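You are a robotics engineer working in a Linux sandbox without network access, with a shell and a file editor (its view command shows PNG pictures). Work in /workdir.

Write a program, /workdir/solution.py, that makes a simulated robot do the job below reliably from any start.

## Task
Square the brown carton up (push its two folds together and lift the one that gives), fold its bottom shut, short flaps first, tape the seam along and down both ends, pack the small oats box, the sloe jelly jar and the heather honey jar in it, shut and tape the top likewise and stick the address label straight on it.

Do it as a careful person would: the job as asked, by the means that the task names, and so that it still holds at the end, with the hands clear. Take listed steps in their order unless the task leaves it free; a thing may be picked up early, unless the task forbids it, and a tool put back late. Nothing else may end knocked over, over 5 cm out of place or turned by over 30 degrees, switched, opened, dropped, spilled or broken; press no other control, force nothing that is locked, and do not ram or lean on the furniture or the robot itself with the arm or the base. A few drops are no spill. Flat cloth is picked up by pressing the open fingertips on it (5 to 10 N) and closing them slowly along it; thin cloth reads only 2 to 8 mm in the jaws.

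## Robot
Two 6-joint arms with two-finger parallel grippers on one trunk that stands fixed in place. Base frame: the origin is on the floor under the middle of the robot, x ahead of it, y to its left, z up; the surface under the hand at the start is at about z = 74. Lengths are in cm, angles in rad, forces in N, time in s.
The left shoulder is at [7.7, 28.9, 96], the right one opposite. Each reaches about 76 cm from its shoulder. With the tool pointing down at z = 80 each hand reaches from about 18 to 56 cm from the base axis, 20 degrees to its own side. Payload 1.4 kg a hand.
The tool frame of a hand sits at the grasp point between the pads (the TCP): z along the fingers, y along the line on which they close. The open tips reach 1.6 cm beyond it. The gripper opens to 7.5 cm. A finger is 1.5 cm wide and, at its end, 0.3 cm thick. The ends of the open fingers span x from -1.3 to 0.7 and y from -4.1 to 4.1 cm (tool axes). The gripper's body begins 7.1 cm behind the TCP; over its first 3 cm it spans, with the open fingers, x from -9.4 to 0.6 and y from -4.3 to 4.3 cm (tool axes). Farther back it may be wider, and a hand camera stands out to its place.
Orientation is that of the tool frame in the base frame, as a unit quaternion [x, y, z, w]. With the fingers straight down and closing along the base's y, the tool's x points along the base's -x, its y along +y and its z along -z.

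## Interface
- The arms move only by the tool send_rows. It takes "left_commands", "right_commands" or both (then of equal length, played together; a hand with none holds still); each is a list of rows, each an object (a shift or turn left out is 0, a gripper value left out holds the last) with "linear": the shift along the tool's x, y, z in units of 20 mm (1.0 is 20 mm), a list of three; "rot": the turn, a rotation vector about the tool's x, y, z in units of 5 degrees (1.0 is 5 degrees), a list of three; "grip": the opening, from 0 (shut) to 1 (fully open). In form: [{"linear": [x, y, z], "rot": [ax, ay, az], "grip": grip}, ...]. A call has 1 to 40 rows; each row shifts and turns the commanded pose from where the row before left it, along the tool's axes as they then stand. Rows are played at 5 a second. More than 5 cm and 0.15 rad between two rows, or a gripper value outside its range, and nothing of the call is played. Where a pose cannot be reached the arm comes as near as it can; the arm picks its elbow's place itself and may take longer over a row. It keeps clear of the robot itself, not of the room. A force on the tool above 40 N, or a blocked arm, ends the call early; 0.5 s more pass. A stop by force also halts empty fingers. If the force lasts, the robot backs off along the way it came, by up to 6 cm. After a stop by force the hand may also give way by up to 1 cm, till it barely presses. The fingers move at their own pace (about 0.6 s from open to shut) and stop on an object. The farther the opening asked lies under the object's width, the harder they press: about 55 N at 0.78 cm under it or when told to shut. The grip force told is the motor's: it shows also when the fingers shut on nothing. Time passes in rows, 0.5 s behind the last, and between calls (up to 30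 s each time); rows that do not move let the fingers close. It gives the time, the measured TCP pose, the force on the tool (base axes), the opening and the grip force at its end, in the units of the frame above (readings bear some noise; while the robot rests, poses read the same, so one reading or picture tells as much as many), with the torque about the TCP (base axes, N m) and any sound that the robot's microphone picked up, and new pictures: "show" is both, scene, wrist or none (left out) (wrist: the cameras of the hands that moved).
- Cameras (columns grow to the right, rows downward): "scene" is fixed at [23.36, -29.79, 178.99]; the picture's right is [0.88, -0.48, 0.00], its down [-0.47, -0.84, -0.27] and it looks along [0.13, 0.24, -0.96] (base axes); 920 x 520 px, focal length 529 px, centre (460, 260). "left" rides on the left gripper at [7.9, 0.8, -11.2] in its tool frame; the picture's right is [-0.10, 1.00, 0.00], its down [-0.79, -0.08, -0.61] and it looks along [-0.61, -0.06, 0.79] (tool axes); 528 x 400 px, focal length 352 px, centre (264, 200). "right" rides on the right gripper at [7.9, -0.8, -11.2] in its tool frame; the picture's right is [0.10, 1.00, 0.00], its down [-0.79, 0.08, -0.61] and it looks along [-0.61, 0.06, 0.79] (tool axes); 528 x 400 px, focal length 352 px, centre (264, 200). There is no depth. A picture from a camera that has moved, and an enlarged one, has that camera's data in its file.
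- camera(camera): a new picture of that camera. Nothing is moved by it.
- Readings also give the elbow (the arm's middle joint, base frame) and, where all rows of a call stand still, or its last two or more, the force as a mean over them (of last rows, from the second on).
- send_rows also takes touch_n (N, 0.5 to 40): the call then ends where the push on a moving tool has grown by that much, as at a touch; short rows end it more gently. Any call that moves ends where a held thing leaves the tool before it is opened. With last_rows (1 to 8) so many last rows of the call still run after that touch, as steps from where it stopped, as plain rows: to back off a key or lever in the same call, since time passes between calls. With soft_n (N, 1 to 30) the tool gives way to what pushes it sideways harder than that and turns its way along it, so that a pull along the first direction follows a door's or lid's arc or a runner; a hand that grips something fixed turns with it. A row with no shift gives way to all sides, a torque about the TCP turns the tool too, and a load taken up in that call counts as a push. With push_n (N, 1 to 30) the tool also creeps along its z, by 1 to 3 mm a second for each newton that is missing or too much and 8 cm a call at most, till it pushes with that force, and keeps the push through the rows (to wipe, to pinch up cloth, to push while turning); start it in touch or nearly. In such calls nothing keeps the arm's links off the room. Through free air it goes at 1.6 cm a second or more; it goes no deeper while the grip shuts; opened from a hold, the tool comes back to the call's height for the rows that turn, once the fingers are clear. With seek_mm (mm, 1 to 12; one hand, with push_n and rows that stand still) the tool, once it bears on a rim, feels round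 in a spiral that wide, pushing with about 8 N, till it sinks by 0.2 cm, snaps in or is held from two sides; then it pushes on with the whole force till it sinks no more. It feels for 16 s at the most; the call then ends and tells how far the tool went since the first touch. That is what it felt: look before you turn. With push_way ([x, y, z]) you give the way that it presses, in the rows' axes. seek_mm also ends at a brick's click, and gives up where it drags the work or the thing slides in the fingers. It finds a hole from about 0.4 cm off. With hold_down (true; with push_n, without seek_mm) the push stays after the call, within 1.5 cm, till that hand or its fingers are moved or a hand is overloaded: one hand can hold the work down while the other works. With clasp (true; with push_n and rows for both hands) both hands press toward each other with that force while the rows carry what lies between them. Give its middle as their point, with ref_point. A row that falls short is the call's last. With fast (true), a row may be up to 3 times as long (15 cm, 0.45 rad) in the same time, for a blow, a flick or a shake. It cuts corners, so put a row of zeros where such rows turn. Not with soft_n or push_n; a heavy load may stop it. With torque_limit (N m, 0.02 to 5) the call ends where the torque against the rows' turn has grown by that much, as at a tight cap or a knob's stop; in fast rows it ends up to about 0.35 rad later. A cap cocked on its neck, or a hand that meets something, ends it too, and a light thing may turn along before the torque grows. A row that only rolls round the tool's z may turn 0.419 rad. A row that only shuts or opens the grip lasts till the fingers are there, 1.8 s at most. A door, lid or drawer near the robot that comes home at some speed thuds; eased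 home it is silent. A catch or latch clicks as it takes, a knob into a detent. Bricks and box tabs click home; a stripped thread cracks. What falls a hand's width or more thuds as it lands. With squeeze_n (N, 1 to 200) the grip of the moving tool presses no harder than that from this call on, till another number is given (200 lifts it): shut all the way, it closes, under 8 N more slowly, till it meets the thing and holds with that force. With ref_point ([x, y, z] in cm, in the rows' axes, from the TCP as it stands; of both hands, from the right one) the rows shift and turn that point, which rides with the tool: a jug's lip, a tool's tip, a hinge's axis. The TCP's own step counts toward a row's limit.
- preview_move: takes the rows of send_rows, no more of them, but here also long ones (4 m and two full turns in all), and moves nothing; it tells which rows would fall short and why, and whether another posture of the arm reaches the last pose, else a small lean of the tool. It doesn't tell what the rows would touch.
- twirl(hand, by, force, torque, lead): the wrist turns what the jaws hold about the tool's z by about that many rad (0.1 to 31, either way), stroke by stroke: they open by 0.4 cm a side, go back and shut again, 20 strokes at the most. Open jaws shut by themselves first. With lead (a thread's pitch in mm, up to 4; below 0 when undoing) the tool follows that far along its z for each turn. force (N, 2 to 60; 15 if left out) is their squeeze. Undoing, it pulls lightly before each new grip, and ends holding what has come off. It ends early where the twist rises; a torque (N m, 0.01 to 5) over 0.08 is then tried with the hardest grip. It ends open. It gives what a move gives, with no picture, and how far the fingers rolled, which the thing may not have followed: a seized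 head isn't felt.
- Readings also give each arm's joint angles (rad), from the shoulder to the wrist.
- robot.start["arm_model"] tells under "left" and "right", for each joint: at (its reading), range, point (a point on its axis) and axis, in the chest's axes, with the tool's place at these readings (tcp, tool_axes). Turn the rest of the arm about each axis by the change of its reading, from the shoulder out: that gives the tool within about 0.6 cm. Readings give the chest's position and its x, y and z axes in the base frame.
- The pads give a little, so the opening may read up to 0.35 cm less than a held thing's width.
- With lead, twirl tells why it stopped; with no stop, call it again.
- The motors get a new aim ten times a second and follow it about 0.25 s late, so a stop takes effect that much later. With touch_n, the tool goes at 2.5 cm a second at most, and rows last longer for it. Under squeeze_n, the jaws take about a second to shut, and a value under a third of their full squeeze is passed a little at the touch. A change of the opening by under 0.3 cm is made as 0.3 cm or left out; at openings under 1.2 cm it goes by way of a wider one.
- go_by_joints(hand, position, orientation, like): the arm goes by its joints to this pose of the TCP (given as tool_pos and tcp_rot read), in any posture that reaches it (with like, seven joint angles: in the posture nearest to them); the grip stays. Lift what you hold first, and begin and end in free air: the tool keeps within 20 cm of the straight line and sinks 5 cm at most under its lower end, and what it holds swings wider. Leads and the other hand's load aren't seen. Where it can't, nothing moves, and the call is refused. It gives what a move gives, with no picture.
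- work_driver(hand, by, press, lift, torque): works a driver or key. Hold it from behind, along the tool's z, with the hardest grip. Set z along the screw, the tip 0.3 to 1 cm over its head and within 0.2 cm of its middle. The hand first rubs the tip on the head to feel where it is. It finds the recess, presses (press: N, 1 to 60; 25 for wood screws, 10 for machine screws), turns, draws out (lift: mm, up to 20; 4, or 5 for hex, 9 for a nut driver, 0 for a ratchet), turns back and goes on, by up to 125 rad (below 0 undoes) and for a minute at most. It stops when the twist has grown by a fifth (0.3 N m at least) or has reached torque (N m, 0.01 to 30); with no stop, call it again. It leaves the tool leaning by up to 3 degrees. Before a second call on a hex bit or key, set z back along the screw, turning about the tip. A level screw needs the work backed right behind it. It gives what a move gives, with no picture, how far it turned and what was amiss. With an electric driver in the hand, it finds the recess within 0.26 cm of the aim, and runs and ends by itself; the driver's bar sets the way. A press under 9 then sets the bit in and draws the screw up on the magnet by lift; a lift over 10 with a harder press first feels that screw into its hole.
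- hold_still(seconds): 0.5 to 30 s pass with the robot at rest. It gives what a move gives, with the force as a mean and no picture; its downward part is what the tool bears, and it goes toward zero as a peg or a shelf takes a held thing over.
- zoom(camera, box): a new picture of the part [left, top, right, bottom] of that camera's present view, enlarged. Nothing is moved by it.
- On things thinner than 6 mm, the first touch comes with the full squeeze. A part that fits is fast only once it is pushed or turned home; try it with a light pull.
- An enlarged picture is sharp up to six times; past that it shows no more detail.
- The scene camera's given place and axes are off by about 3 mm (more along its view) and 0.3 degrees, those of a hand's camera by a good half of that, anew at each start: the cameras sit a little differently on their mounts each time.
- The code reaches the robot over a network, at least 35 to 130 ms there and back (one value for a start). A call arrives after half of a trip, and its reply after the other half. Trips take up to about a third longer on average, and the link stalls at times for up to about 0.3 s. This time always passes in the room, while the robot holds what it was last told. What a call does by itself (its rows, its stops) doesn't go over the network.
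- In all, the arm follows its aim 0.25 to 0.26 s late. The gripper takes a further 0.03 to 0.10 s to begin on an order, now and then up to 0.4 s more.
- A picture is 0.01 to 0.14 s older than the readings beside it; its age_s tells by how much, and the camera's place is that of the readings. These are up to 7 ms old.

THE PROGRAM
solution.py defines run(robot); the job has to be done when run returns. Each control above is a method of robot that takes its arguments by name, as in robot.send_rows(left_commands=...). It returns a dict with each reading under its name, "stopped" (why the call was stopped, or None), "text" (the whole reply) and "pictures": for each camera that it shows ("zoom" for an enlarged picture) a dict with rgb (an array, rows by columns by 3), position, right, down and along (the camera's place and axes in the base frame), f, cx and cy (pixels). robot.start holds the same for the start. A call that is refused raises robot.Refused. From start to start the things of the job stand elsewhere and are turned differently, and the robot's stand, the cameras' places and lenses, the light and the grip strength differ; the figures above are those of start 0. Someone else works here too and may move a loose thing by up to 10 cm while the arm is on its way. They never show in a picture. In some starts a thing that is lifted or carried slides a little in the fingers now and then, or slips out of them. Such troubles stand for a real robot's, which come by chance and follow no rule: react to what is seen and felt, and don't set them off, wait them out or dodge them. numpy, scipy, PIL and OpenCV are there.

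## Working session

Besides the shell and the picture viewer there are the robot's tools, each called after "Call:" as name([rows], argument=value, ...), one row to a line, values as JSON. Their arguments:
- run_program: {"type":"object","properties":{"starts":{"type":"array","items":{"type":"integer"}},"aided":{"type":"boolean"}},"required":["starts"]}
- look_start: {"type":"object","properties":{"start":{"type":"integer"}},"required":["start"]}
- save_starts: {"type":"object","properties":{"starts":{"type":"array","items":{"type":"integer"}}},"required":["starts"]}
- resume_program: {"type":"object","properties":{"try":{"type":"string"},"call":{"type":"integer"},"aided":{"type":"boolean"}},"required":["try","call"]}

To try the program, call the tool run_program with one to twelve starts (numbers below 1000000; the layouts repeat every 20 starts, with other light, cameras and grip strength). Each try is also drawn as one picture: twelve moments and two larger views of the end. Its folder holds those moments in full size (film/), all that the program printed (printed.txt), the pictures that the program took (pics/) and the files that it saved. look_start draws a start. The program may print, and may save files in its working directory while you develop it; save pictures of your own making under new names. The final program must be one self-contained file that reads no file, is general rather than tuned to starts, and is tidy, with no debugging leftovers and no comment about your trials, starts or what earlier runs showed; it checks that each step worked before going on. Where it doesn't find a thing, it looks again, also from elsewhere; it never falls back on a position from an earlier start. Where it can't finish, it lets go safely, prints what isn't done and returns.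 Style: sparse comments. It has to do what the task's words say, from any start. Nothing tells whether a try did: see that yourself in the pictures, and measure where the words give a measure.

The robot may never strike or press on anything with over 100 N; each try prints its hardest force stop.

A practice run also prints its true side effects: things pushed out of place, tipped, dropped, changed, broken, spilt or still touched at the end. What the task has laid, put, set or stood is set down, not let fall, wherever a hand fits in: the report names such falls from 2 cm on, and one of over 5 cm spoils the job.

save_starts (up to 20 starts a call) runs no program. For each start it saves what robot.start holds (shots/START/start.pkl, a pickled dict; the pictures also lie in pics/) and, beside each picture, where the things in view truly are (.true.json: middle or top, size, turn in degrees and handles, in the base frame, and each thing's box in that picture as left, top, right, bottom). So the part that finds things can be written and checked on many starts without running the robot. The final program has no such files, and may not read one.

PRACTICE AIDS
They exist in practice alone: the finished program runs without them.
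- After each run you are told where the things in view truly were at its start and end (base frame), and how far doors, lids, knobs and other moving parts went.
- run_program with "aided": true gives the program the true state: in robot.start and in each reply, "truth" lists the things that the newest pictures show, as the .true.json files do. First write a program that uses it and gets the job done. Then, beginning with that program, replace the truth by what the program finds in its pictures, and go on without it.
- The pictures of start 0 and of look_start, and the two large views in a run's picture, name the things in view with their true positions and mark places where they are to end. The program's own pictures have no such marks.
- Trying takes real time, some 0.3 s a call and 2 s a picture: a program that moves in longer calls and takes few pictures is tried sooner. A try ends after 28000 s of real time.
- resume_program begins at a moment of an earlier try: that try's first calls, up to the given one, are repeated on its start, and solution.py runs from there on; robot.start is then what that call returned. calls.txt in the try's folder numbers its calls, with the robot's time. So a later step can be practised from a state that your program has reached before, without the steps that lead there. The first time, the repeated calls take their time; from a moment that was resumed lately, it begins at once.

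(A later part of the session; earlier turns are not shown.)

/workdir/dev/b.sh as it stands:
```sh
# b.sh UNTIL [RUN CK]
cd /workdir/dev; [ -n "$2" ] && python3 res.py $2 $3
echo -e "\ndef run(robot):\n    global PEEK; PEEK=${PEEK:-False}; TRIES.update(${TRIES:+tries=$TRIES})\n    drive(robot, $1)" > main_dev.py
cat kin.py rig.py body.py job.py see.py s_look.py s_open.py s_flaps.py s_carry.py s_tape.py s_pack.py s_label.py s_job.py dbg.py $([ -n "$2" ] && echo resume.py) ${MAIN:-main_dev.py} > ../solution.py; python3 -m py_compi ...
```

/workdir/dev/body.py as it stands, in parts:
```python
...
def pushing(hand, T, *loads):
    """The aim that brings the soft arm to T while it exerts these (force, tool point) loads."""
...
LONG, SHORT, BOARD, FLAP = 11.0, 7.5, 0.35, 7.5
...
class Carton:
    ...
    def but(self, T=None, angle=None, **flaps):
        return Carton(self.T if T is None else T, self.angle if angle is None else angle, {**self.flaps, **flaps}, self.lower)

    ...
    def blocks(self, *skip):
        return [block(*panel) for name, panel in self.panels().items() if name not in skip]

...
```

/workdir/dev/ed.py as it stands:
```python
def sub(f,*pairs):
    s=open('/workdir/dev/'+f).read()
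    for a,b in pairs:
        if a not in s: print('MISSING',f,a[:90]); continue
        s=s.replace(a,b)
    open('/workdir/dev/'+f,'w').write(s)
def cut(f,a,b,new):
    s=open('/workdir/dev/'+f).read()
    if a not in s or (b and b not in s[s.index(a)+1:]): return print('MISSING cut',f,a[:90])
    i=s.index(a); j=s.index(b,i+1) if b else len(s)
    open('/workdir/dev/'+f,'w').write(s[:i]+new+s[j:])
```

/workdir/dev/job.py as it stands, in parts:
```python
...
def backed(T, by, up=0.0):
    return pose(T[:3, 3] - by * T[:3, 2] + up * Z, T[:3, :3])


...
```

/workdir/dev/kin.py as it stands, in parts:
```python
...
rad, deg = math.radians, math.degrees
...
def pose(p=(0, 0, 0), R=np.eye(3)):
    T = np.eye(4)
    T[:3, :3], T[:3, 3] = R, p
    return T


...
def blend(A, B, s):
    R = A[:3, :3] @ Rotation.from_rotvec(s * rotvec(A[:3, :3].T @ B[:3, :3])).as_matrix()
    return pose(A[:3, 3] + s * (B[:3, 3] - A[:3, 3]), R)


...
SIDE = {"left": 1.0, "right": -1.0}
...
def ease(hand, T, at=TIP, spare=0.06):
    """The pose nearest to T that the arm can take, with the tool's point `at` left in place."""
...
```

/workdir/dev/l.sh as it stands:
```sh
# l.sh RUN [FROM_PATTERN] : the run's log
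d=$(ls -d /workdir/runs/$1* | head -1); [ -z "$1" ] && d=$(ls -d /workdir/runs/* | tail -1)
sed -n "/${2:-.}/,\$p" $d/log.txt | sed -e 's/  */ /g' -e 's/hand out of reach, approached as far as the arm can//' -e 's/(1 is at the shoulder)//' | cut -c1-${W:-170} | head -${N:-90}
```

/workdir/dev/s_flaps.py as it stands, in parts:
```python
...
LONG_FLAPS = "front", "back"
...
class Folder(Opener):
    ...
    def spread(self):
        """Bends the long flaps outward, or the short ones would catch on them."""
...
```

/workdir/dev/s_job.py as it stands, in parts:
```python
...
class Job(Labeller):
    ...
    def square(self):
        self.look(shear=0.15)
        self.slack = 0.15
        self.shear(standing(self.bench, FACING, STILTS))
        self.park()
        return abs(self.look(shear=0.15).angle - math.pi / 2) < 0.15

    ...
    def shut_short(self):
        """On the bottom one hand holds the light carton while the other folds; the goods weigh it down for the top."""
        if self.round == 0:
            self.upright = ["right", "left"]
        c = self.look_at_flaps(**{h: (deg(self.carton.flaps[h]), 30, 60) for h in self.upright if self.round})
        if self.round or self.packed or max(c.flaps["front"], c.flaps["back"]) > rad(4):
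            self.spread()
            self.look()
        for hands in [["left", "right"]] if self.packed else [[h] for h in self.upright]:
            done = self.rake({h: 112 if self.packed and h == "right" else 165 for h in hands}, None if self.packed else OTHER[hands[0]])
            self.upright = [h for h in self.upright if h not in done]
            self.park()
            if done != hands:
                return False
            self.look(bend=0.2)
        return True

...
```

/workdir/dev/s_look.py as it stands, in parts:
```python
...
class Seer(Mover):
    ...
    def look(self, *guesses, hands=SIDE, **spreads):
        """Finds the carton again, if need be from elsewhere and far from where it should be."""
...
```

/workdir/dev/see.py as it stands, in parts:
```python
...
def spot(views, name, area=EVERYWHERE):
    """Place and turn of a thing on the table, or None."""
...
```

```bash
cd /workdir/dev && N=70 W=190 ./l.sh 137 "ck 2"
```

```text
-- ck 2 call 83 real 95
== open_up () t99
 look#36 sr [0.76] d0.08 o[ 39.4 -30.2 74.6] yaw-79 th2 err[ 0.4 -0.1] 0 th-1 flaps 0 0 0 nan / -0 -0 -0 0
 place 0.4 [ 38. -15.] -72 False
 drag 4 [ 0. 0. -1.] [ 38. -15.] -72
 look#39 slr [0.76] d0.07 o[ 39.4 -30.2 74.6] yaw-79 th2 err[ 0.5 -0.1] 0 th-1 flaps 0 0 0 nan / -0 -0 -0 0
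 [110.0] pressed | r [ 39.6 -30.4 76.4] e[0.5 0. 0.6] r1.1 F[ 0 -1 4] w7.49
 [112.6] slid | r [ 39.6 -20.9 76.4] e[ 0.3 -1. 1. ] r1.6 F[-5 -5 9] w7.49
 look#42 slr [0.82] d0.09 o[ 39.5 -23.4 74.6] yaw-81 th2 err[0.6 0.1] 0 th-1 flaps 0 0 0 -0 / 0 -0 -0 0
 place 1.5 [ 38.93 -15.89] -80 True
 look#45 slr [0.86] d0.11 o[ 39.5 -23.4 74.6] yaw-81 th2 err[ 0.4 -0.1] 1 th-1 flaps 0 0 0 -0 / -1 0 -0 0
 [126.5] table | l [32.9 -2.5 75.7] e[ 0.3 -0.5 1.3] r1.8 F[0 0 5] w0.42 | r [ 44.1 -44.8 75.5] e[0.5 0. 0.9] r0.9 F[-1 0 4] w1.50
 touch 40.6 [ 44.02 -42.57 74.01] [33.07 -3.24 74.16]
 touch 38.5 [ 43.01 -40.53 74.11] [33.07 -3.16 74.19]
 open 2.9 [ 43.11 -37.68 81.78] [33.15 -3.28 74.21]
 open 17.7 [ 40.65 -22.49 86.42] [33.42 -2.58 74.28]
 place 1.6 [ 38.59 -13.89] -80 True
 look#48 slr [0.68 0.67 0.3 0.68] d0.08 o[ 37.2 -22. 81.2] yaw-81 th66 err[ 0.6 -0.2] 0 th-2 flaps 0 0 0 -0 / -0 -0 0 -0
-- ck 3 call 112 real 140
== raise_tube () t141
 look#51 slr [0.67] d0.09 o[ 37.2 -22. 81.2] yaw-81 th66 err[ 0.6 -0.2] 0 th-2 flaps 0 0 0 -0 / -0 -0 0 -0
 stand room 2.0
 look#54 slr [0.6] d0.12 o[ 37.2 -22. 81.2] yaw-81 th66 err[ 0.6 -0.1] 0 th-1 flaps 0 0 0 -0 / -0 -0 -0 -0
 [163.7] pinch | r [ 49. -24.7 100.6] e[-0.6 -0.1 -0.3] r1.5 F[-3 -1 -2] w0.29
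 look#57 slr [0.69 0.06] d0.11 o[ 38.2 -12.8 86.6] yaw-79 th67 err[ 0.7 -0.1] 0 th-0 flaps 0 1 0 -1 / -2 4 -0 -1
-- ck 4 call 131 real 179
== square () t176
 look#60 slr [0.67] d0.10 o[ 38.2 -12.8 86.6] yaw-79 th67 err[ 0.8 -0.1] 0 th-0 flaps 0 1 0 -1 / -2 4 -0 -1
 shear [1.5 1.8 2.1]
 look#63 slr [0.64] d0.22 o[ 38.2 -12.8 86.6] yaw-79 th67 err[ 0.7 -0.1] 0 th4 flaps 0 1 0 -1 / -1 5 1 0
 look#66 slr [0.55] d0.12 o[ 37.5 -12.8 86.6] yaw-76 th89 err[1. 0.2] 0 th-0 flaps -1 1 0 0 / -5 6 0 -0
-- ck 5 call 148 real 211
== shut_short () t197
 look#69 slr [0.56] d0.11 o[ 37.5 -12.8 86.6] yaw-76 th89 err[1.1 0.2] 1 th-1 flaps -1 1 0 0 / -6 7 0 -0
 pinch front 0.3
 look#72 slr [0.52] d0.20 o[ 37.5 -12.8 86.6] yaw-76 th89 err[1. 0.1] 1 th-1 flaps -1 1 0 0 / -5 6 0 -0
 ! tight way 0.3 ('right', 'other:1.7')
 look#75 slr [0.49] d0.12 o[ 39.5 -15.2 86.6] yaw-75 th77 err[ 0.9 -0. ] 0 th1 flaps -8 -4 6 0 / -11 1 6 0
 rake right 0.9 0.1
 pinch left 2.0
 look#78 slr [0.49] d0.11 o[ 39.5 -15.2 86.6] yaw-75 th77 err[1. 0.] 0 th1 flaps -8 -4 6 0 / -12 2 7 -0
 look#81 slr [0.49] d0.19 o[ 39.4 -15.3 86.6] yaw-75 th77 err[ 0.4 -0.2] 0 th5 flaps -8 -4 -0 0 / -8 1 6 -0
 lag 0 1.0 -0.8 [-0.4 0.5]
 lag 0 0.5 -0.8 [-0.4 0.6]
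 lag 1 1.2 -1.0 [-0.4 0.3]
 ! stop 248.3 out of reach ['left : row 1 (row 1: the arm would meet the other arm; short by 0.6 cm and 0.017 rad)']
 lag 1 1.0 -1.0 [-0.4 0.3]
 ! stop 249.1 stopped in row 1 (left hand): the arm was blocked (arm near the other arm); the commanded pose is now the meas []
 AMISS stopped in row 1 (left hand): the arm was blocked (arm near the other arm); the commanded pose is no
== shut_short () t255
 look#84 slr [0.51 0.52 0.48 0.51 0.53 0.5 0.46 0.49 0.44] d0.11 o[ 39.7 -12.5 86.6] yaw-69 th73 err[0.4 0.1] 2 th2 flaps -8 -4 7 16 / -8 -3 25 18
 pinch front 0.3
 look#87 slr [0.58] d0.11 o[ 39.7 -12.5 86.6] yaw-69 th73 err[ 0.3 -0. ] 0 th0 flaps -8 -4 7 16 / -7 -3 25 18
 look#90 slr [0.59] d0.10 o[ 41. -15. 86.6] yaw-70 th74 err[ 0.4 -0. ] 0 th1 flaps -8 -7 7 16 / -8 -6 20 18
 rake right 0.9 0.1
 pinch front -0.2
 look#93 slr [0.62] d0.11 o[ 41. -15. 86.6] yaw-70 th74 err[0.3 0. ] 1 th1 flaps -8 -7 7 16 / -7 -6 20 18
 look#96 slr [0.61] d0.15 o[ 42.5 -16.7 86.6] yaw-67 th77 err[ 0.1 -0.1] 1 th1 flaps -1 -6 10 16 / -8 -7 20 18
 AMISS the carton has been moved
== shut_short () t294
 look#99 slr [0.58 0.58 0.57 0.57 0.59 0.58 0.56 0.57 0.5 ] d0.14 o[ 43.4 -16.6 86.6] yaw-66 th76 err[ 0.3 -0. ] 2 th1 flaps -5 -6 10 16 / -4 -7 13 19
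 pinch front 0.4
 look#102 slr [0.66] d0.11 o[ 43.4 -16.6 86.6] yaw-66 th76 err[ 0.1 -0. ] 1 th0 flaps -5 -6 10 16 / -3 -8 13 18
 ! stop 306.1 out of reach ['left : row 9 (row 9: the arm would meet the other arm; short by 1.1 cm and 0.105 rad)']
 ! stop 306.9 stopped in row 1 (left hand): the arm was blocked (arm near the other arm); the commanded pose is now the meas []
 AMISS stopped in row 1 (left hand): the arm was blocked (arm near the other arm); the commanded pose is no
== shut_short () t312
 look#105 slr [0.58 0.59 0.57 0.58 0.59 0.57 0.56 0.56 0.54] d0.10 o[ 44.5 -17. 86.6] yaw-63 th77 err[0.4 0. ] 1 th1 flaps -7 -7 10 16 / -8 -5 12 24
 pinch front 0.3
 look#108 slr [0.66] d0.10 o[ 44.5 -17. 86.6] yaw-63 th77 err[0.4 0. ] 0 th1 flaps -7 -7 10 16 / -7 -5 12 24
```

```bash
cd /workdir/dev && cat s_flaps.py
```

```text
# ---------------------------------------------------------------- folding an end shut

CREASE = {"left": 34, "right": 34, "front": 54, "back": 54}
LONG_FLAPS = "front", "back"
HOLD = 19
ACROSS = {"left": "right", "right": "left", "front": "back", "back": "front"}


def touching(p, R, push):
    """Tool pose whose shut fingertips just meet a surface at p, pushing along `push`."""
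    k = R.T @ unit(push)
    return tip(p, R, vec(-0.3 + 0.9 * np.clip(3 * k[0], -1, 1), 0.3 * np.clip(3 * k[1], -1, 1), 1.6))


def leaning(carton, hand, tilt):
    """Fingers down, camera toward the robot, and the hand leant to its own side."""
    return axes(-Z + math.tan(rad(tilt)) * SIDE[hand] * carton.a, x=-carton.b)


def on_flap(carton, name, along, r, angle, off=0.0):
    """A place on the flap's outer face and the way to push there."""
    middle, way, inward, _ = carton.wall(name)
    f = rad(angle)
    push = inward * math.cos(f) - carton.u * math.sin(f)
    return middle + HINGE[name] * carton.u + along * way + r * (carton.u * math.cos(f) + inward * math.sin(f)) - (BOARD + off) * push, push


def raking(carton, hand, last, blocks, other=None):
    """The start, and the poses, ways to push and forces, of fingertips that fold a short flap in to this angle."""
    inward, name, variants = carton.wall(hand)[2], hand + " flap", []
    arc = (42, 6.2), (62, 5.9), (80, 5.5), (100, 5.1), (min(last, 128), 4.7), (last, 4.4)
    flaps = [block(*carton.but(**{hand: rad(a)}).panels()[name]) for a, _ in arc]
    for tilt, lean, roll in itertools.product((-2, 6, 14, 22), (-8, 0, 8, 18), (-60, -30, 0, 30, 60)):
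        R = turn(carton.a, rad(lean)) @ leaning(carton, hand, tilt) @ turn(Z, rad(roll))
        way = [touching(p, turn(np.cross(Z, inward), rad(max(0, a - 135) / 3)) @ R, push) for a, r in arc for p, push in [on_flap(carton, hand, -4.5, r, a)]]
        cramped = max(0, -min(clearance(balls(hand, way[k])[TIPS:], [flaps[k]]) for k in (0, 2, 5)))
        start = touching(on_flap(carton, hand, -4.5, 4.8, 0, 2.0)[0], R, inward)
        variants.append((cramped + abs(tilt - 6) / 80 + abs(lean) / 80 + abs(roll) / 100, way + [start]))
    room, (cost, (*way, start)) = pick(hand, variants, blocks + carton.blocks(name), other=other)
    print('   rake', hand, round(room, 1), round(cost, 1))  #D
    while clearance(balls(hand, start)[:-LINKS], [block(*carton.panels()[name])]) < 1.5:
        start = pose(-0.5 * inward) @ start
    return start, [(T, on_flap(carton, hand, 0, r, max(30, a - 12))[1], CREASE[hand] * min(1.25, 0.6 + a / 200) / r) for T, (a, r) in zip(way, arc)]


def pinching(carton, name, along, tilt, roll, deep=3.4):
    middle, way, inward, _ = carton.wall(name)
    p = middle + (HINGE[name] + FLAP - deep) * carton.u + along * way - BOARD / 2 * inward
    return tip(p, axes(-carton.u + math.tan(rad(tilt)) * way, x=roll * way))


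def shearing_hands(now, spot, blocks):
    upright = standing(now.o, azimuth(now.a), STILTS, now.angle)
    states = [upright.but(blend(upright.T, spot.T, s), a) for s, a in ((0, now.angle), (0.5, rad(65)), (1, rad(90)), (1, rad(120)), (1, rad(148)))]
    rooms, holds = [], {}
    for h, name, places in (("left", "front", (-8.8, -7.5, -6, -4.5, -3)), ("right", "right", (0, -2, 2))):
        variants = []
        for tilt, roll, along in itertools.product((12, 24, 36, 44), (1, -1), places):
            way = [pinching(c, name, along, tilt, roll) for c in states]
            cramped = 2 * max(0, 0.8 - min(clearance(balls(h, way[0], w), upright.blocks(name + " flap", name)) for w in (1, 2.2, 3.4)))
            if holds:
                cramped += max(0, 1 - between(balls("left", holds["left"][-1]), balls(h, way[-1])))
            variants.append((abs(tilt - 24) / 60 + abs(along - places[0]) / 10 + cramped, way))
        room, (cost, holds[h]) = pick(h, variants, blocks)
        rooms.append(room - cost)
    return rooms + [min(between(balls("left", A), balls("right", B)) for A, B in zip(*holds.values()))], holds


# Flap angle, distance from the crease, share of the hand's lean, force and its angle.
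PLOUGH = (22, 5.8, 0, 5.5, 42), (42, 6.5, 0, 7.5, 42), (58, 6.7, 0.1, 8.5, 45), (74, 6.4, 0.4, 10, 58), (90, 5.9, 0.8, 12, 76), (91, 4.5, 1, 15, 86)
# Flap angle, the hand's lean, its opening, distance from the crease and force.
HOOK = ((30, 30, BOARD, 4.6, 0), (50, 48, BOARD, 4.6, 2), (48, 28, 2.8, 5.9, 6.5), (61, 18, 3.4, 6.1, 8.5), (74, 8, 4.0, 6.0, 10.5), (86, -3, 4.5, 5.7, 12.5),
        (91, -3, 4.5, 5.2, 19))


def astride(carton, name, along, tilt, roll, angle, lean, opening, r):
    """Tool pose with the outer fingertip on a flap and the inner one beyond its edge."""
    _, way, inward, _ = carton.wall(name)
    up, across = (carton.u * math.cos(rad(a)) + inward * math.sin(rad(a)) for a in (lean, lean + 90))
    return tip(on_flap(carton, name, along, r, angle)[0] + opening / 2 * across, axes(math.tan(rad(tilt)) * way - up, x=roll * way))


def back_hand(carton, blocks, deep):
    variants, flap = [], carton.blocks("back", "right flap")
    for tilt, roll, along, lean in itertools.product((-33, -22, -10, 0, 12), (1, -1), (5.7,) if deep else (3, 5), (0,) if deep else (0, 10, 20)):
        steps = (deg(carton.flaps['back']), lean, BOARD, 4.6), (0, 0, 4.0, -0.2) if deep else (lean, lean, BOARD, 4.6), *(step[:4] for step in HOOK)
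        way = [astride(carton, "back", along + 2 * (roll > 0 and not deep), tilt, roll, *step) for step in steps]
        cramped = deep * max(0, -clearance(balls("right", way[1], 4.0)[2 * len(FINGER):], flap))
        variants.append((abs(tilt + 22) / 60 + lean / 25 + along / 20 + 2 * cramped, way[1:], way))
    return pick("right", variants, blocks, opening=3.0)


def front_hand(carton, blocks, other):
    sweep = [block(*carton.but(back=rad(a)).panels()["back flap"]) for a in (25, 45, 65)]
    variants = []
    for along, tilt, (first, last), roll in itertools.product((-3, -5, -7), (33, 42), ((0, 35), (8, 35), (0, 45), (0, 25)), (0, -20)):
        at = lambda s: turn(carton.a, rad(first + s * (last - first))) @ leaning(carton, "left", tilt) @ turn(Z, -s * rad(roll))
        way = [touching(p, at(s), push) for a, r, s, *_ in PLOUGH for p, push in [on_flap(carton, "front", along, r, a)]]
        start = touching(on_flap(carton, "front", along, 5.8, deg(carton.flaps["front"]), 3.2)[0], at(0), carton.b)
        cramped = max(0, 0.8 - clearance(balls("left", way[-1]), sweep))
        variants.append((cramped + abs(along) / 15 + tilt / 60 + first / 15 + last / 100, [start] + way))
    return pick("left", variants, blocks, other=other)


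def flaring_hand(carton, hand, name, along, most, blocks, other):
    """A fingertip bends the flap outward from within."""
    _, way, inward, _ = carton.wall(name)
    variants = []
    for tilt, lean, roll in itertools.product((0, 15, -15, 30, -30, 42, -42), (0, 10, -10, 22), (1, -1)):
        R = axes(math.tan(rad(tilt)) * way - math.tan(rad(lean)) * inward - Z, x=roll * way)
        steps = []
        for angle, r, off in ((0, 5.6, 2.5), (most / 3, 5.6, 0), (2 * most / 3, 5.4, 0), (most, 5.2, 0)):
            p, push = on_flap(carton, name, along, r, angle, -BOARD - off)
            steps.append((touching(p, R, -push), -push * (0 if off else (0.45 - angle / 110) * CREASE[name] / r)))
        variants.append((abs(tilt) / 60 + abs(lean) / 40, [T for T, _ in steps] + [backed(steps[0][0], 0, 3)], steps))
    return pick(hand, variants, blocks + carton.blocks(name + " flap", name), other=other)


class Folder(Opener):
    def flare(self):
        """Bends the short flaps outward, to make room for the hand."""
        ways = {h: flaring_hand(self.carton, h, h, -2.5, -55, self.around(), None)[1][2] for h in SIDE}
        self.approach(**{h: ease(h, backed(way[0][0], 0, 4)) for h, way in ways.items()}, grips=SHUT)
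        self.move(**{h: [pushing(h, T, force) for T, force in way] for h, way in ways.items()}, speed=8)
        self.move(**{h: [way[1][0], ease(h, backed(way[0][0], 0, 4))] for h, way in ways.items()}, speed=10)

    def spread(self):
        """Bends the long flaps outward, or the short ones would catch on them."""
        carton = self.carton
        room, (_, _, way) = flaring_hand(carton, "right", "back", 5, -25, self.around(), None)
        self.pinch("left", "front", np.vstack([balls("right", T) for T, _ in way]))
        held = self.at("left")
        hinge = carton.wall("front")[0] + HINGE["front"] * carton.u
        bent = lambda angle: ease("left", pose(hinge, turn(carton.a, rad(angle))) @ pose(-hinge) @ held)
        self.travel(right=ease("right", backed(way[0][0], 0, 4)), grips={"right": 0})
        self.move(right=[pushing("right", T, force) for T, force in way], speed=8,
                  left=[pushing("left", bent(7 * k), -force * [1, 1, 0] - 2 * Z) for k, (_, force) in enumerate(way)])
        self.move(right=[way[1][0], ease("right", backed(way[0][0], 0, 4))], left=bent(7), speed=10)
        self.let_go("left")
        self.park()

    def shear(self, spot):
        """Both hands work the creases past square, so that the carton stays square."""
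        room, holds = shearing_hands(self.carton, spot, self.around())
        print('   shear', np.round(room, 1))  #D
        self.approach(**{h: ease(h, backed(way[0], 4.5)) for h, way in holds.items()}, grips=dict.fromkeys(SIDE, 3.4))
        self.move(**{h: way[0] for h, way in holds.items()}, speed=8)
        self.nip(*SIDE)
        up = lambda T: backed(T, 0, 0.8)
        self.move(**{h: [up(T) for T in way] for h, way in holds.items()}, speed=10)
        self.move(**{h: [up(way[3]), up(way[2]), way[2]] for h, way in holds.items()}, speed=10)
        self.carton = spot
        self.let_go("left", "right")

    def pinch(self, hand, name, other):
        """Takes hold of the front flap or of the hand's short one, clear of the balls that the other hand will sweep."""
        carton = self.carton
        way, places = (SIDE[hand], (-8, -9, -6.5, -5)) if name == "front" else (1, (-4.2,))
        variants = [(abs(tilt - 25) / 60 + abs(along - places[0]) / 8, [pinching(carton, name, way * along, way * tilt, roll)])
                    for tilt in (0, 10, 20, 32, 44) for roll in ((1, -1) if name == "front" else (-1,)) for along in places]
        room, (_, (T,)) = pick(hand, variants, self.around() + carton.blocks(name, name + " flap"), opening=4.5, other=other)
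        print('   pinch', name, round(room,1))  #D
        self.approach(**{hand: ease(hand, backed(T, 4.5))}, grips={hand: 4.5})
        self.go(hand, T, speed=8)
        self.nip(hand)

    def rake(self, most, holder=None):
        """Folds short flaps in to these angles, past level so that they stay down. Tells which of them went along.
        The holder takes the first push in line, at the flap across; after that the folded flap keeps the carton square."""
        carton, ways, swept = self.carton, {}, None
        for hand, last in most.items():
            ways[hand] = raking(carton, hand, last, self.around(), swept)
            swept = np.vstack([balls(hand, T) for T, _, _ in ways[hand][1]])
        if holder:
            self.pinch(holder, holder if carton.flaps[holder] < rad(12) else "front", swept)
        held = holder and self.at(holder)
        self.approach(**{h: ease(h, way[0]) for h, way in ways.items()}, grips=dict.fromkeys(ways, 0))
        moved = self.carton.T @ inv(carton.T)
        aside = {h: self.miss(h, moved @ way[0]) @ carton.b for h, way in ways.items()}
        more, brace, drift = dict.fromkeys(ways, -0.6), np.zeros(3), np.zeros(3)
        goal = lambda h, k: pose(drift + aside[h] * carton.b) @ moved @ ways[h][1][k][0]
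        self.move(**{h: ease(h, pose(aside[h] * carton.b) @ moved @ way[0]) for h, way in ways.items()})
        if PEEK: self.peek()  #D
        for k in range(6):
            push = {h: way[1][k][1] for h, way in ways.items()}
            for _ in range(3):
                force = {h: (way[1][k][2] + more[h]) * push[h] for h, way in ways.items()}
                aims = {h: pushing(h, goal(h, k), force[h]) for h in ways}
                if holder:
                    aims[holder] = pushing(holder, held, brace - sum(force.values()) * [1, 1, 0] - 2 * Z)
                self.move(**aims, speed=10)
                if holder:
                    drift = -self.miss(holder, held) * [1, 1, 0]
                lag = {h: self.miss(h, goal(h, k)) @ push[h] for h in ways}
                aside = {h: np.clip(0.5 * (aside[h] + self.miss(h, goal(h, k)) @ carton.b), -1, 1) for h in ways}
                print('   lag', k, *[round(v, 1) for v in (*lag.values(), *aside.values())], drift[:2].round(1))  #D
                if PEEK and _ == 0: self.peek()  #D
                more, brace = {h: np.clip(more[h] + (1.5 if lag[h] > 0 else 0.5) * lag[h], -2, 4) for h in ways}, 0.6 * brace - drift
                if max(lag.values()) < 0.8:
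                    break
            if max(lag.values()) > (1.7 if k < 3 else 2.5):
                break
        back = {h: [goal(h, i) for i in range(min(k, 4), 0, -1)] or [ways[h][0]] for h in ways}
        self.move(**{h: way + [ease(h, backed(way[-1], 0, 4))] for h, way in back.items()}, **{holder: held} if holder else {}, speed=15)
        done = [h for h in most if k == 5 and -2.8 < lag[h] < 1.5]
        self.carton = self.carton.but(**{h: rad(min(88, 0.6 * (most[h] - 11))) for h in done})
        if holder:
            self.let_go(holder)
        return done

    def fold_long(self):
        """The right hand stands astride the back flap and keeps the short flap under it down;
        the left ploughs the front flap down with its sloped side and keeps it there."""
        carton, fixed = self.carton, self.around()
        deep = carton.flaps["right"] < rad(84)
        room, (_, _, back) = back_hand(carton, fixed, deep)
        print('   back', round(room, 1))  #D
        room, (_, front) = front_hand(carton, fixed, np.vstack([balls("right", T, 4 if deep else 3) for T in back[1:]]))
        print('   front', round(room, 1))  #D
        self.travel(left=ease("left", pose(-3 * carton.a - carton.b) @ front[0]), grips={"left": 0})
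        self.travel(right=ease("right", backed(back[0], 4.5)), grips={"right": 4.5})
        self.go("right", back[0], speed=8)
        down = -(9 if deep else 2) * Z
        if deep:
            self.go("right", [blend(back[0], back[1], 0.4), pushing("right", back[1], down)], grip=4.0, speed=6)
        else:
            self.go("right", back[1], grip=0, rest=3, squeeze_n=25)
        self.go("left", ease("left", front[0]), speed=10)
        held, more, drift = self.at("right"), 0.0, np.zeros(3)
        k = min(3, sum(rad(a) < carton.flaps["front"] for a, *_ in PLOUGH))
        while k < len(PLOUGH):
            a, r, _, force, way = PLOUGH[k]
            push = on_flap(carton, "front", 0, r, way)[1]
            self.move(left=pushing("left", pose(drift) @ front[k + 1], (force + more) * push), speed=8,
                      right=pushing("right", back[1], down - drift - (force + more) * push * [1, 1, 0]))
            drift = -self.miss("right", held) * [1, 1, 0]
            lag, slid = np.array([push, np.cross(carton.a, push)]) @ self.miss("left", pose(drift) @ front[k + 1])
            print('   plough', a, round(lag, 1), round(slid, 1), drift[:2].round(1), round(more, 1))  #D
            if PEEK: self.peek()  #D
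            k, more = (k + 1, more) if max(lag, slid) < 1.5 else (max(0, k - 1), more + 1.5)
            if more > 5:
                raise Amiss("the front flap does not go down")
        if deep:
            self.go("right", back[0], speed=8)
            self.jaws("right", 0, squeeze_n=25)
            if PEEK: self.peek(); print('      miss', self.miss('right', back[0]), self.force('right'), self.width('right'))  #D
        held, more, drift = self.at("left"), 0.0, np.zeros(3)
        for T, (a, _, opening, r, force) in zip(back[2:], HOOK):
            push, pinched = on_flap(carton, "back", 0, r, a - 8)[1], opening < 1
            if not pinched and self.width("right") < 1:
                self.jaws("right", opening)
            for _ in range(3):
                self.move(left=pushing("left", front[-1], -15 * Z - drift - 0.5 * (force + more) * push * [1, 1, 0]), speed=8,
                          right=pushing("right", pose(drift) @ T, min(19, force + more) * push), grips={"right": 0 if pinched else opening})
                drift = -self.miss("left", held) * [1, 1, 0]
                lag = self.miss("right", pose(drift) @ T) @ push
                print('   hook', a, round(lag, 1), self.miss("right", pose(drift) @ T).round(1), drift[:2].round(1), round(more, 1))  #D
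                if PEEK: self.peek()  #D
                if pinched or a > 80 or lag < 0.6:
                    break
                more = min(5, more + 1.5 * lag)
        if abs(self.miss("right", pose(drift) @ T) @ carton.b) > 2.2:
            raise Amiss("the back flap does not go down")
        self.carton = carton.but(**dict.fromkeys(HINGE, math.pi / 2))

    def hold_shut(self):
        """The left hand's open fingers press both long flaps down."""
        carton = self.carton
        variants = [(abs(tilt - 30) / 40, [astride(carton, "front", -6, tilt, -1, 90, 0, 5.0, 5.0)]) for tilt in (20, 30, 40)]
        room, (_, (shut,)) = pick("left", variants, self.around(), opening=5.0, other=self.cloud("right"))
        print('   hold', round(room, 1))  #D
        ridge = FLAP * max(0, *(math.cos(carton.flaps[name]) for name in LONG_FLAPS))
        self.travel(left=ease("left", backed(shut, 0, 3 + ridge)), grips={"left": 5.0 + ridge / 2})
        self.go("left", backed(shut, 0, 0.5), speed=8)
        self.go("left", pushing("left", shut, -HOLD * Z), grip=5.0, speed=8)
        self.carton, self.pressing = carton.but(**dict.fromkeys(HINGE, math.pi / 2)), shut
        print('   held shut', self.miss('left', shut))  #D
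        if PEEK: self.peek()  #D
        if abs(self.miss("left", shut) @ carton.b) > 1.7:
            raise Amiss("the long flaps are not held down")

    def stands_up(self, name):
        """Whether the latest views show card where this flap would stand out from the shut carton."""
        c = self.carton
        hull = boxes([(frame, size + 1.6) for frame, size in c.panels().values()])
        for angle in (0, 15, 30):
            points, found = np.array([on_flap(c, name, along, r, angle)[0] for along in range(-9, 10, 2) for r in (4.5, 6.5)]), []
            for view in self.views:
                uv = project(view.pic, points)
                found += [*view.read("brown", uv)[view.clear(uv, (points - view.eye) @ view.pic["along"]) & (view.cast(uv, *hull)[1] < 0)]]
            print('   stands', name, angle, len(found), round(np.mean(found or [0]), 2))  #D
            if len(found) > 5 and np.mean(found) > 0.75:
                return True
        return False

    def lift_off(self, hand):
        self.go(hand, [pushing(hand, self.at(hand), -3 * Z), ease(hand, backed(self.at(hand), 0, 4))], speed=10)
```

```bash
cd /workdir/runs; for d in 117_* 125_* 132_* 137_*; do echo -n "$d: "; awk '/^-- ck 4/{on=1} /^-- ck 6/{on=0} on&&/^==/{printf "| "} on&&/pinch|rake/{printf "%s ", substr($1,1,1) substr($2,1,1)} on&&/look#/{match($0,/ th[0-9]+ err/); printf "%s ", substr($0,RSTART+3,RLENGTH-7)}' $d/log.txt | cut -c1-130; echo; done | grep -v "^$"; grep -h "left wall turns" 137*/printed.txt | head -1
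```

```text
117_start42: | 64 64 90 | 90 rr pl 90 88 88 rl pf 88 87 88 
117_start43: | 62 62 89 | 89 rr pl 89 88 90 rl pf 90 87 89 
117_start45: 
117_start46: | 73 73 89 | 89 rr pl 89 88 90 rl pf 90 87 91 
117_start50: | 69 69 89 | 89 pf 89 83 rr pl 83 84 87 rl pf 87 87 88 
117_start52: 
117_start54: | 61 61 87 | 87 rr pl 87 87 87 rl pf 87 87 87 
117_start59: | 64 64 89 | 89 rr pl 89 87 89 rl pf 89 87 87 
125_start60: | 71 71 91 | 91 rr pl 91 90 91 rl pf 91 87 88 
125_start61: | 39 39 | 49 49 49 49 | 48 
125_start64: 
125_start65: | 77 77 90 | 90 rr pl 90 90 | 89 pf 89 84 rr pl 84 84 87 rl pf 87 87 90 
125_start67: 
125_start68: | 66 66 90 | 90 rr pl 90 89 89 rl pf 89 87 88 
125_start69: | 65 65 89 | 89 rr pl 89 86 91 rl pf 91 87 87 
125_start71: | 39 39 | 55 55 55 55 88 | 88 rr pl 88 86 87 rl pf 87 87 89 
125_start72: 
125_start73: | 69 69 89 | 89 rr pl 89 89 90 rl pf 90 87 87 
125_start75: | 64 64 88 | 88 rr pl 88 88 | 87 pf 87 84 rr pl 84 85 87 rl pf 87 88 92 
125_start76: | 58 58 89 | 89 rr pl 89 89 87 rl pf 87 87 89 
132_start61: | 40 40 89 
132_start64: | 69 69 89 
132_start67: | 68 68 90 
132_start71: | 64 64 89 
132_start72: | 59 59 90 
137_start84: | 67 67 89 | 89 pf 89 77 rr pl 77 77 | 73 pf 73 74 rr pf 74 77 | 76 pf 76 | 77 pf 77 | 77 pf 77 | 70 pf 70 | 79 pf 79 | 77 pf 77 8
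```

```bash
cd /workdir/dev && cat > p1.py <<'E'
from ed import *
sub('s_flaps.py',
('''    def spread(self):
        """Bends the long flaps outward, or the short ones would catch on them."""
        carton = self.carton
''','''    def spread(self, angle):
        """Bends the long flaps outward, or the short ones would catch on them, and draws the walls to this angle."""
        carton = self.carton
        drawn = lambda share: pose(share * 2 * SHORT * (math.cos(angle) - math.cos(carton.angle)) * carton.a)
'''),
('''right=[pushing("right", T, force) for T, force in way], speed=8,''','''right=[pushing("right", drawn(k / 3) @ T, force) for k, (T, force) in enumerate(way)], speed=8,'''),
('''right=[way[1][0], ease("right", backed(way[0][0], 0, 4))], left=bent(7)''','''right=[drawn(0.8) @ way[1][0], ease("right", drawn(0.6) @ backed(way[0][0], 0, 4))], left=bent(7)'''),
('(1, rad(120)), (1, rad(148))','(1, rad(125)), (1, rad(156))'))
sub('s_job.py',
('''        if self.round or self.packed or max(c.flaps["front"], c.flaps["back"]) > rad(4):
            self.spread()
''','''        leans = [deg(c.flaps[name]) for name in LONG_FLAPS]
        if self.round or self.packed or max(leans) > 10 or sum(leans) > 5 or c.angle < rad(84) or 1:
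            self.spread(c.angle if self.packed else rad(100))
'''))
E
python3 p1.py; ./b.sh 6 137 4
```

```text
137_start84 call 131
built
```

Call:
resume_program(try="137_start84", call=131, aided=true)

```text
start 84: the program ran to its end; ended at 294 s after 89 calls; force stops 0; side effects: none; picture: runs/138_start84/film.png
truly, at the start (base frame, cm): brown carton middle [38.0, -22.9, 74.2], turned -79.0 degrees; small oats box middle [22.5, 12.3, 75.8], turned -65.0 degrees; brown carton inside top [33.6, -23.7, 81.8], turned -79.0 degrees; sloe jelly jar middle [34.3, 1.7, 77.1], turned 156.0 degrees; heather honey jar middle [20.8, -5.6, 77.1], turned -68.0 degrees; address label middle [48.3, 9.3, 81.5], turned -104.0 degrees; brown carton left bottom flap middle [29.0, -21.0, 74.8], turned to 0.0 degrees (shut 90.0, open 0.0); brown carton front bottom flap middle [29.3, -24.5, 74.2], turned to 0.0 degrees (shut 90.0, open 0.0); brown carton left wall middle [37.3, -19.4, 74.8], turned to 2.0 degrees (shut 90.0, open 0.0); brown carton back bottom flap middle [32.1, -39.3, 75.1], turned to 0.0 degrees (shut 90.0, open 0.0); brown carton left top flap middle [45.7, -17.8, 74.8], turned to 0.0 degrees (shut 90.0, open 0.0); brown carton back wall middle [40.8, -37.6, 75.1], turned to 178.0 degrees (shut 90.0, open 0.0); brown carton front top flap middle [46.7, -21.2, 74.2], turned to 0.0 degrees (shut 90.0, open 0.0); brown carton back top flap middle [49.5, -35.9, 75.1], turned to 0.0 degrees (shut 90.0, open 0.0); label feeder middle [50.8, 8.7, 77.7], turned -104.0 degrees; carton leaflet middle [67.5, -23.6, 87.3], turned -76.0 degrees
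truly, at the end (base frame, cm): brown carton middle [32.1, -15.1, 86.6], turned -78.0 degrees; small oats box middle [42.2, 22.7, 75.8], turned 20.0 degrees; brown carton inside top [39.6, -13.6, 91.1], turned -78.0 degrees; sloe jelly jar middle [34.1, 12.3, 77.1], turned -179.0 degrees; heather honey jar middle [32.1, 22.2, 77.1], turned -69.0 degrees; address label middle [48.3, 9.3, 81.5], turned -104.0 degrees; brown carton front bottom flap middle [31.8, -15.2, 95.5], turned to -4.8 degrees (shut 90.0, open 0.0); brown carton right bottom flap middle [41.3, -21.0, 91.2], turned to 92.4 degrees (shut 90.0, open 0.0); brown carton right wall middle [41.9, -24.8, 86.6], turned to 87.8 degrees (shut 90.0, open 0.0); brown carton left bottom flap middle [38.1, -6.6, 91.3], turned to 90.1 degrees (shut 90.0, open 0.0); brown carton left wall middle [37.5, -2.9, 86.6], turned to 87.8 degrees (shut 90.0, open 0.0); brown carton back bottom flap middle [47.7, -12.5, 95.5], turned to -6.0 degrees (shut 90.0, open 0.0); brown carton front top flap middle [32.2, -15.1, 77.8], turned to 1.2 degrees (shut 90.0, open 0.0); brown carton right top flap middle [41.9, -24.8, 78.2], turned to 0.0 degrees (shut 90.0, open 0.0); brown carton back wall middle [47.3, -12.6, 86.6], turned to 92.2 degrees (shut 90.0, open 0.0); brown carton left top flap middle [37.5, -2.8, 78.2], turned to -0.6 degrees (shut 90.0, open 0.0)
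truly, parts that move: brown carton left bottom flap turns from 90 (shut) to 0 (open) degrees: 0 at the start, -0.7 to 169.3 on the way, 90.1 at the end; brown carton front bottom flap turns from 90 (shut) to 0 (open) degrees: 0 at the start, -22.7 to 0.5 on the way, -4.8 at the end; brown carton left wall turns from 90 (shut) to 0 (open) degrees: 2 at the start, 2 to 135 on the way, 87.8 at the end; brown carton back bottom flap turns from 90 (shut) to 0 (open) degrees: 0 at the start, -18 to 9.4 on the way, -6 at the end; brown carton left top flap turns from 90 (shut) to 0 (open) degrees: 0 at the start, -0.7 to 2.1 on the way, -0.6 at the end; brown carton back wall turns from 90 (shut) to 0 (open) degrees: 178 at the start, 45 to 178 on the way, 92.2 at the end; brown carton front top flap turns from 90 (shut) to 0 (open) degrees: 0 at the start, -0.4 to 1.5 on the way, 1.2 at the end; brown carton back top flap turns from 90 (shut) to 0 (open) degrees: 0 at the start, 0 to 1.5 on the way, 0.4 at the end
reached 6
```

```bash
cd /workdir/dev && N=60 W=150 ./l.sh 138 | grep -v " lag"
```

```text
-- ck 4 call 131 real 0
== square () t176
 look#3 slr [0.65] d0.10 o[ 38.2 -12.8 86.6] yaw-79 th67 err[ 0.8 -0.1] 0 th-0 flaps 0 1 0 -1 / -2 4 -0 -1
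 shear [1.5 1.8 1.8]
 look#6 slr [0.69] d0.20 o[ 38.2 -12.8 86.6] yaw-79 th67 err[ 0.7 -0.1] 0 th4 flaps 0 1 0 -1 / -1 5 1 0
 look#9 slr [0.53] d0.12 o[ 37.5 -12.7 86.6] yaw-76 th89 err[1.1 0.2] 0 th-0 flaps -0 1 0 -0 / -5 6 0 -1
-- ck 5 call 148 real 35
== shut_short () t197
 look#12 slr [0.56] d0.11 o[ 37.5 -12.7 86.6] yaw-76 th89 err[1.1 0.2] 0 th-1 flaps -0 1 0 -0 / -6 7 0 -1
 pinch front 0.3
 look#15 slr [0.54] d0.19 o[ 37.5 -12.7 86.6] yaw-76 th89 err[1. 0.] 1 th-1 flaps -0 1 0 -0 / -5 6 0 -0
 ! tight way 0.3 ('right', 'other:1.7')
 look#18 slr [0.5] d0.12 o[ 39.5 -14.8 86.6] yaw-75 th80 err[ 0.9 -0. ] 1 th1 flaps -8 -4 5 -0 / -11 0 5 0
 rake right 0.9 0.1
 pinch left 2.0
 look#21 slr [0.56] d0.15 o[ 39.5 -14.8 86.6] yaw-75 th80 err[0.9 0.1] 0 th1 flaps -8 -4 5 -0 / -11 1 5 -0
 look#24 slr [0.56] d0.17 o[ 39.5 -14.9 86.6] yaw-75 th80 err[ 0.4 -0.3] 0 th5 flaps -8 -4 -0 -0 / -8 -1 5 -0
 look#27 slr [0.52] d0.11 o[ 39.1 -14. 86.6] yaw-80 th87 err[0.9 0.1] 2 th-1 flaps -8 -6 4 117 / -10 -5 4 88
 rake left 0.2 0.1
 pinch front 2.0
 look#30 slr [0.55] d0.12 o[ 39.1 -14. 86.6] yaw-80 th87 err[1. 0.1] 1 th0 flaps -8 -6 4 117 / -12 -4 4 88
 look#33 slr [0.56] d0.14 o[ 39.8 -14. 86.6] yaw-79 th87 err[0.4 0.1] 0 th2 flaps -2 -6 4 94 / -9 -5 3 88
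 look#36 slr [0.61] d0.10 o[ 39.7 -13.8 86.6] yaw-79 th88 err[1. 0.1] 1 th-1 flaps -5 -6 90 92 / -4 -3 89 89
```

```bash
cd /workdir/dev && cat > p1.py <<'E'
from ed import *
sub('s_flaps.py',
('''    def spread(self, angle):
        """Bends the long flaps outward, or the short ones would catch on them, and draws the walls to this angle."""
        carton = self.carton
        drawn = lambda share: pose(share * 2 * SHORT * (math.cos(angle) - math.cos(carton.angle)) * carton.a)
''','''    def spread(self):
        """Bends the long flaps outward, or the short ones would catch on them."""
        carton = self.carton
'''),
('''right=[pushing("right", drawn(k / 3) @ T, force) for k, (T, force) in enumerate(way)], speed=8,''','''right=[pushing("right", T, force) for T, force in way], speed=8,'''),
('''right=[drawn(0.8) @ way[1][0], ease("right", drawn(0.6) @ backed(way[0][0], 0, 4))], left=bent(7)''','''right=[way[1][0], ease("right", backed(way[0][0], 0, 4))], left=bent(7)'''),
('(1, rad(125)), (1, rad(156))','(1, rad(120)), (1, rad(146))'),
('''along * way - BOARD / 2 * inward
''','''along * way + (6 * math.sin(carton.flaps[name]) - BOARD / 2) * inward
'''),
('''    states = [upright.but(blend(upright.T, spot.T, s), a) for s, a in ((0, now.angle), (0.5,''','''    states = [upright.but(**now.flaps)] + [upright.but(blend(upright.T, spot.T, s), a) for s, a in ((0.5,'''),
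('((0.5, rad(65)),','((0.5, max(now.angle, rad(65))),'),
('upright.blocks(name + " flap", name))','states[0].blocks(name + " flap", name))'))
sub('s_job.py',
(''' or c.angle < rad(84) or 1:
            self.spread(c.angle if self.packed else rad(100))
            self.look()
''',''' or 1:
            self.spread()
            c = self.look()
        if c.angle < rad(83) and max(c.flaps[h] for h in SIDE) < rad(25) and not self.packed:
            self.square()
'''))
E
python3 p1.py; ./b.sh 6 137 5
```

```text
137_start84 call 148
built
```

Call:
resume_program(try="137_start84", call=148, aided=true)

```text
start 84: the program ran to its end; ended at 305 s after 84 calls; force stops 0; side effects: none; picture: runs/139_start84/film.png
truly, at the start (base frame, cm): brown carton middle [38.0, -22.9, 74.2], turned -79.0 degrees; small oats box middle [22.5, 12.3, 75.8], turned -65.0 degrees; brown carton inside top [33.6, -23.7, 81.8], turned -79.0 degrees; sloe jelly jar middle [34.3, 1.7, 77.1], turned 156.0 degrees; heather honey jar middle [20.8, -5.6, 77.1], turned -68.0 degrees; address label middle [48.3, 9.3, 81.5], turned -104.0 degrees; brown carton left bottom flap middle [29.0, -21.0, 74.8], turned to 0.0 degrees (shut 90.0, open 0.0); brown carton front bottom flap middle [29.3, -24.5, 74.2], turned to 0.0 degrees (shut 90.0, open 0.0); brown carton left wall middle [37.3, -19.4, 74.8], turned to 2.0 degrees (shut 90.0, open 0.0); brown carton back bottom flap middle [32.1, -39.3, 75.1], turned to 0.0 degrees (shut 90.0, open 0.0); brown carton left top flap middle [45.7, -17.8, 74.8], turned to 0.0 degrees (shut 90.0, open 0.0); brown carton back wall middle [40.8, -37.6, 75.1], turned to 178.0 degrees (shut 90.0, open 0.0); brown carton front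 top flap middle [46.7, -21.2, 74.2], turned to 0.0 degrees (shut 90.0, open 0.0); brown carton back top flap middle [49.5, -35.9, 75.1], turned to 0.0 degrees (shut 90.0, open 0.0); label feeder middle [50.8, 8.7, 77.7], turned -104.0 degrees; carton leaflet middle [67.5, -23.6, 87.3], turned -76.0 degrees
truly, at the end (base frame, cm): brown carton middle [30.2, -14.8, 86.6], turned -76.0 degrees; small oats box middle [42.2, 22.7, 75.8], turned 20.0 degrees; brown carton inside top [37.7, -13.0, 91.1], turned -76.0 degrees; sloe jelly jar middle [34.1, 12.3, 77.1], turned -179.0 degrees; heather honey jar middle [32.1, 22.2, 77.1], turned -69.0 degrees; address label middle [48.3, 9.3, 81.5], turned -104.0 degrees; brown carton front bottom flap middle [29.9, -14.9, 95.5], turned to -4.7 degrees (shut 90.0, open 0.0); brown carton right bottom flap middle [39.2, -19.9, 91.3], turned to 90.0 degrees (shut 90.0, open 0.0); brown carton right wall middle [40.2, -23.6, 86.6], turned to 92.3 degrees (shut 90.0, open 0.0); brown carton left bottom flap middle [36.0, -5.5, 91.2], turned to 91.6 degrees (shut 90.0, open 0.0); brown carton left wall middle [35.0, -1.9, 86.6], turned to 92.3 degrees (shut 90.0, open 0.0); brown carton back bottom flap middle [45.3, -10.6, 95.5], turned to -4.1 degrees (shut 90.0, open 0.0); brown carton front top flap middle [30.2, -14.8, 77.8], turned to 0.6 degrees (shut 90.0, open 0.0); brown carton right top flap middle [40.2, -23.6, 78.2], turned to 0.0 degrees (shut 90.0, open 0.0); brown carton back wall middle [45.0, -10.6, 86.6], turned to 87.7 degrees (shut 90.0, open 0.0); brown carton left top flap middle [35.0, -1.8, 78.2], turned to -0.6 degrees (shut 90.0, open 0.0)
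truly, parts that move: brown carton left bottom flap turns from 90 (shut) to 0 (open) degrees: 0 at the start, -1.5 to 168.5 on the way, 91.6 at the end; brown carton front bottom flap turns from 90 (shut) to 0 (open) degrees: 0 at the start, -21.6 to 0.5 on the way, -4.7 at the end; brown carton left wall turns from 90 (shut) to 0 (open) degrees: 2 at the start, 2 to 135 on the way, 92.3 at the end; brown carton back bottom flap turns from 90 (shut) to 0 (open) degrees: 0 at the start, -16.8 to 0.6 on the way, -4.1 at the end; brown carton left top flap turns from 90 (shut) to 0 (open) degrees: 0 at the start, -0.7 to 0 on the way, -0.6 at the end; brown carton back wall turns from 90 (shut) to 0 (open) degrees: 178 at the start, 45 to 178 on the way, 87.7 at the end; brown carton front top flap turns from 90 (shut) to 0 (open) degrees: 0 at the start, 0 to 1.6 on the way, 0.6 at the end; brown carton back top flap turns from 90 (shut) to 0 (open) degrees: 0 at the start, 0 to 1.4 on the way, 0.8 at the end
reached 6
```

```bash
cd /workdir/dev && N=60 W=150 ./l.sh 139 | grep -v " lag"
```

```text
-- ck 5 call 148 real 0
== shut_short () t197
 look#3 slr [0.55] d0.11 o[ 37.5 -12.8 86.6] yaw-76 th89 err[1.1 0.2] 0 th-0 flaps -1 1 0 0 / -5 7 0 -0
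 pinch front 0.4
 look#6 slr [0.48] d0.20 o[ 37.5 -12.8 86.6] yaw-76 th89 err[1. 0.1] 1 th-1 flaps -1 1 0 0 / -5 6 0 -0
 ! tight way 2.0 ('right', 'other:-0.0')
 look#9 slr [0.47] d0.13 o[ 38.4 -13.3 86.6] yaw-74 th79 err[0.9 0.1] 0 th0 flaps -7 -4 0 0 / -11 0 0 -0
 look#12 slr [0.52] d0.14 o[ 38.4 -13.3 86.6] yaw-74 th79 err[0.9 0.1] 0 th-0 flaps -7 -4 0 0 / -11 -1 0 -1
 shear [1.9 1.8 1.7]
 look#15 slr [0.64] d0.30 o[ 38.4 -13.3 86.6] yaw-74 th79 err[0.5 0. ] 1 th5 flaps -7 -4 0 0 / -8 -2 0 -0
 look#18 slr [0.54] d0.12 o[ 37.5 -12.9 86.6] yaw-77 th91 err[1. 0.2] 0 th-0 flaps -5 -4 0 1 / -9 -0 0 0
 rake right 0.9 0.1
 pinch left 2.0
 look#21 slr [0.58] d0.16 o[ 37.5 -12.9 86.6] yaw-77 th91 err[0.8 0.3] 1 th1 flaps -5 -4 0 1 / -8 -0 1 -0
 look#24 slr [0.51] d0.18 o[ 37.7 -13.2 86.6] yaw-76 th89 err[ 0.4 -0.1] 0 th4 flaps -5 -4 -1 1 / -6 -2 0 0
 look#27 slr [0.56] d0.11 o[ 37.7 -13.1 86.6] yaw-76 th90 err[1. 0.2] 0 th-1 flaps -5 -4 -1 90 / -9 -1 -1 90
 rake left 0.5 0.0
 pinch front 2.0
 look#30 slr [0.51] d0.15 o[ 37.7 -13.1 86.6] yaw-76 th90 err[0.9 0.3] 1 th-0 flaps -5 -4 -1 90 / -9 -1 -1 90
 look#33 slr [0.5] d0.23 o[ 37.7 -13.2 86.6] yaw-77 th89 err[0.7 0.6] 0 th0 flaps -2 -4 -1 90 / -7 0 -1 90
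 look#36 slr [0.59] d0.09 o[ 37.6 -12.7 86.6] yaw-77 th92 err[1. 0.2] 1 th-0 flaps -5 -4 92 90 / -9 -2 90 91
```

```bash
cd /workdir/dev && sed -i 's/ or sum(leans) > 5 or 1:/ or sum(leans) > 5:/' s_job.py && grep -n "leans" s_job.py && ./b.sh 20
```

```text
86:        leans = [deg(c.flaps[name]) for name in LONG_FLAPS]
87:        if self.round or self.packed or max(leans) > 10 or sum(leans) > 5:
built
```

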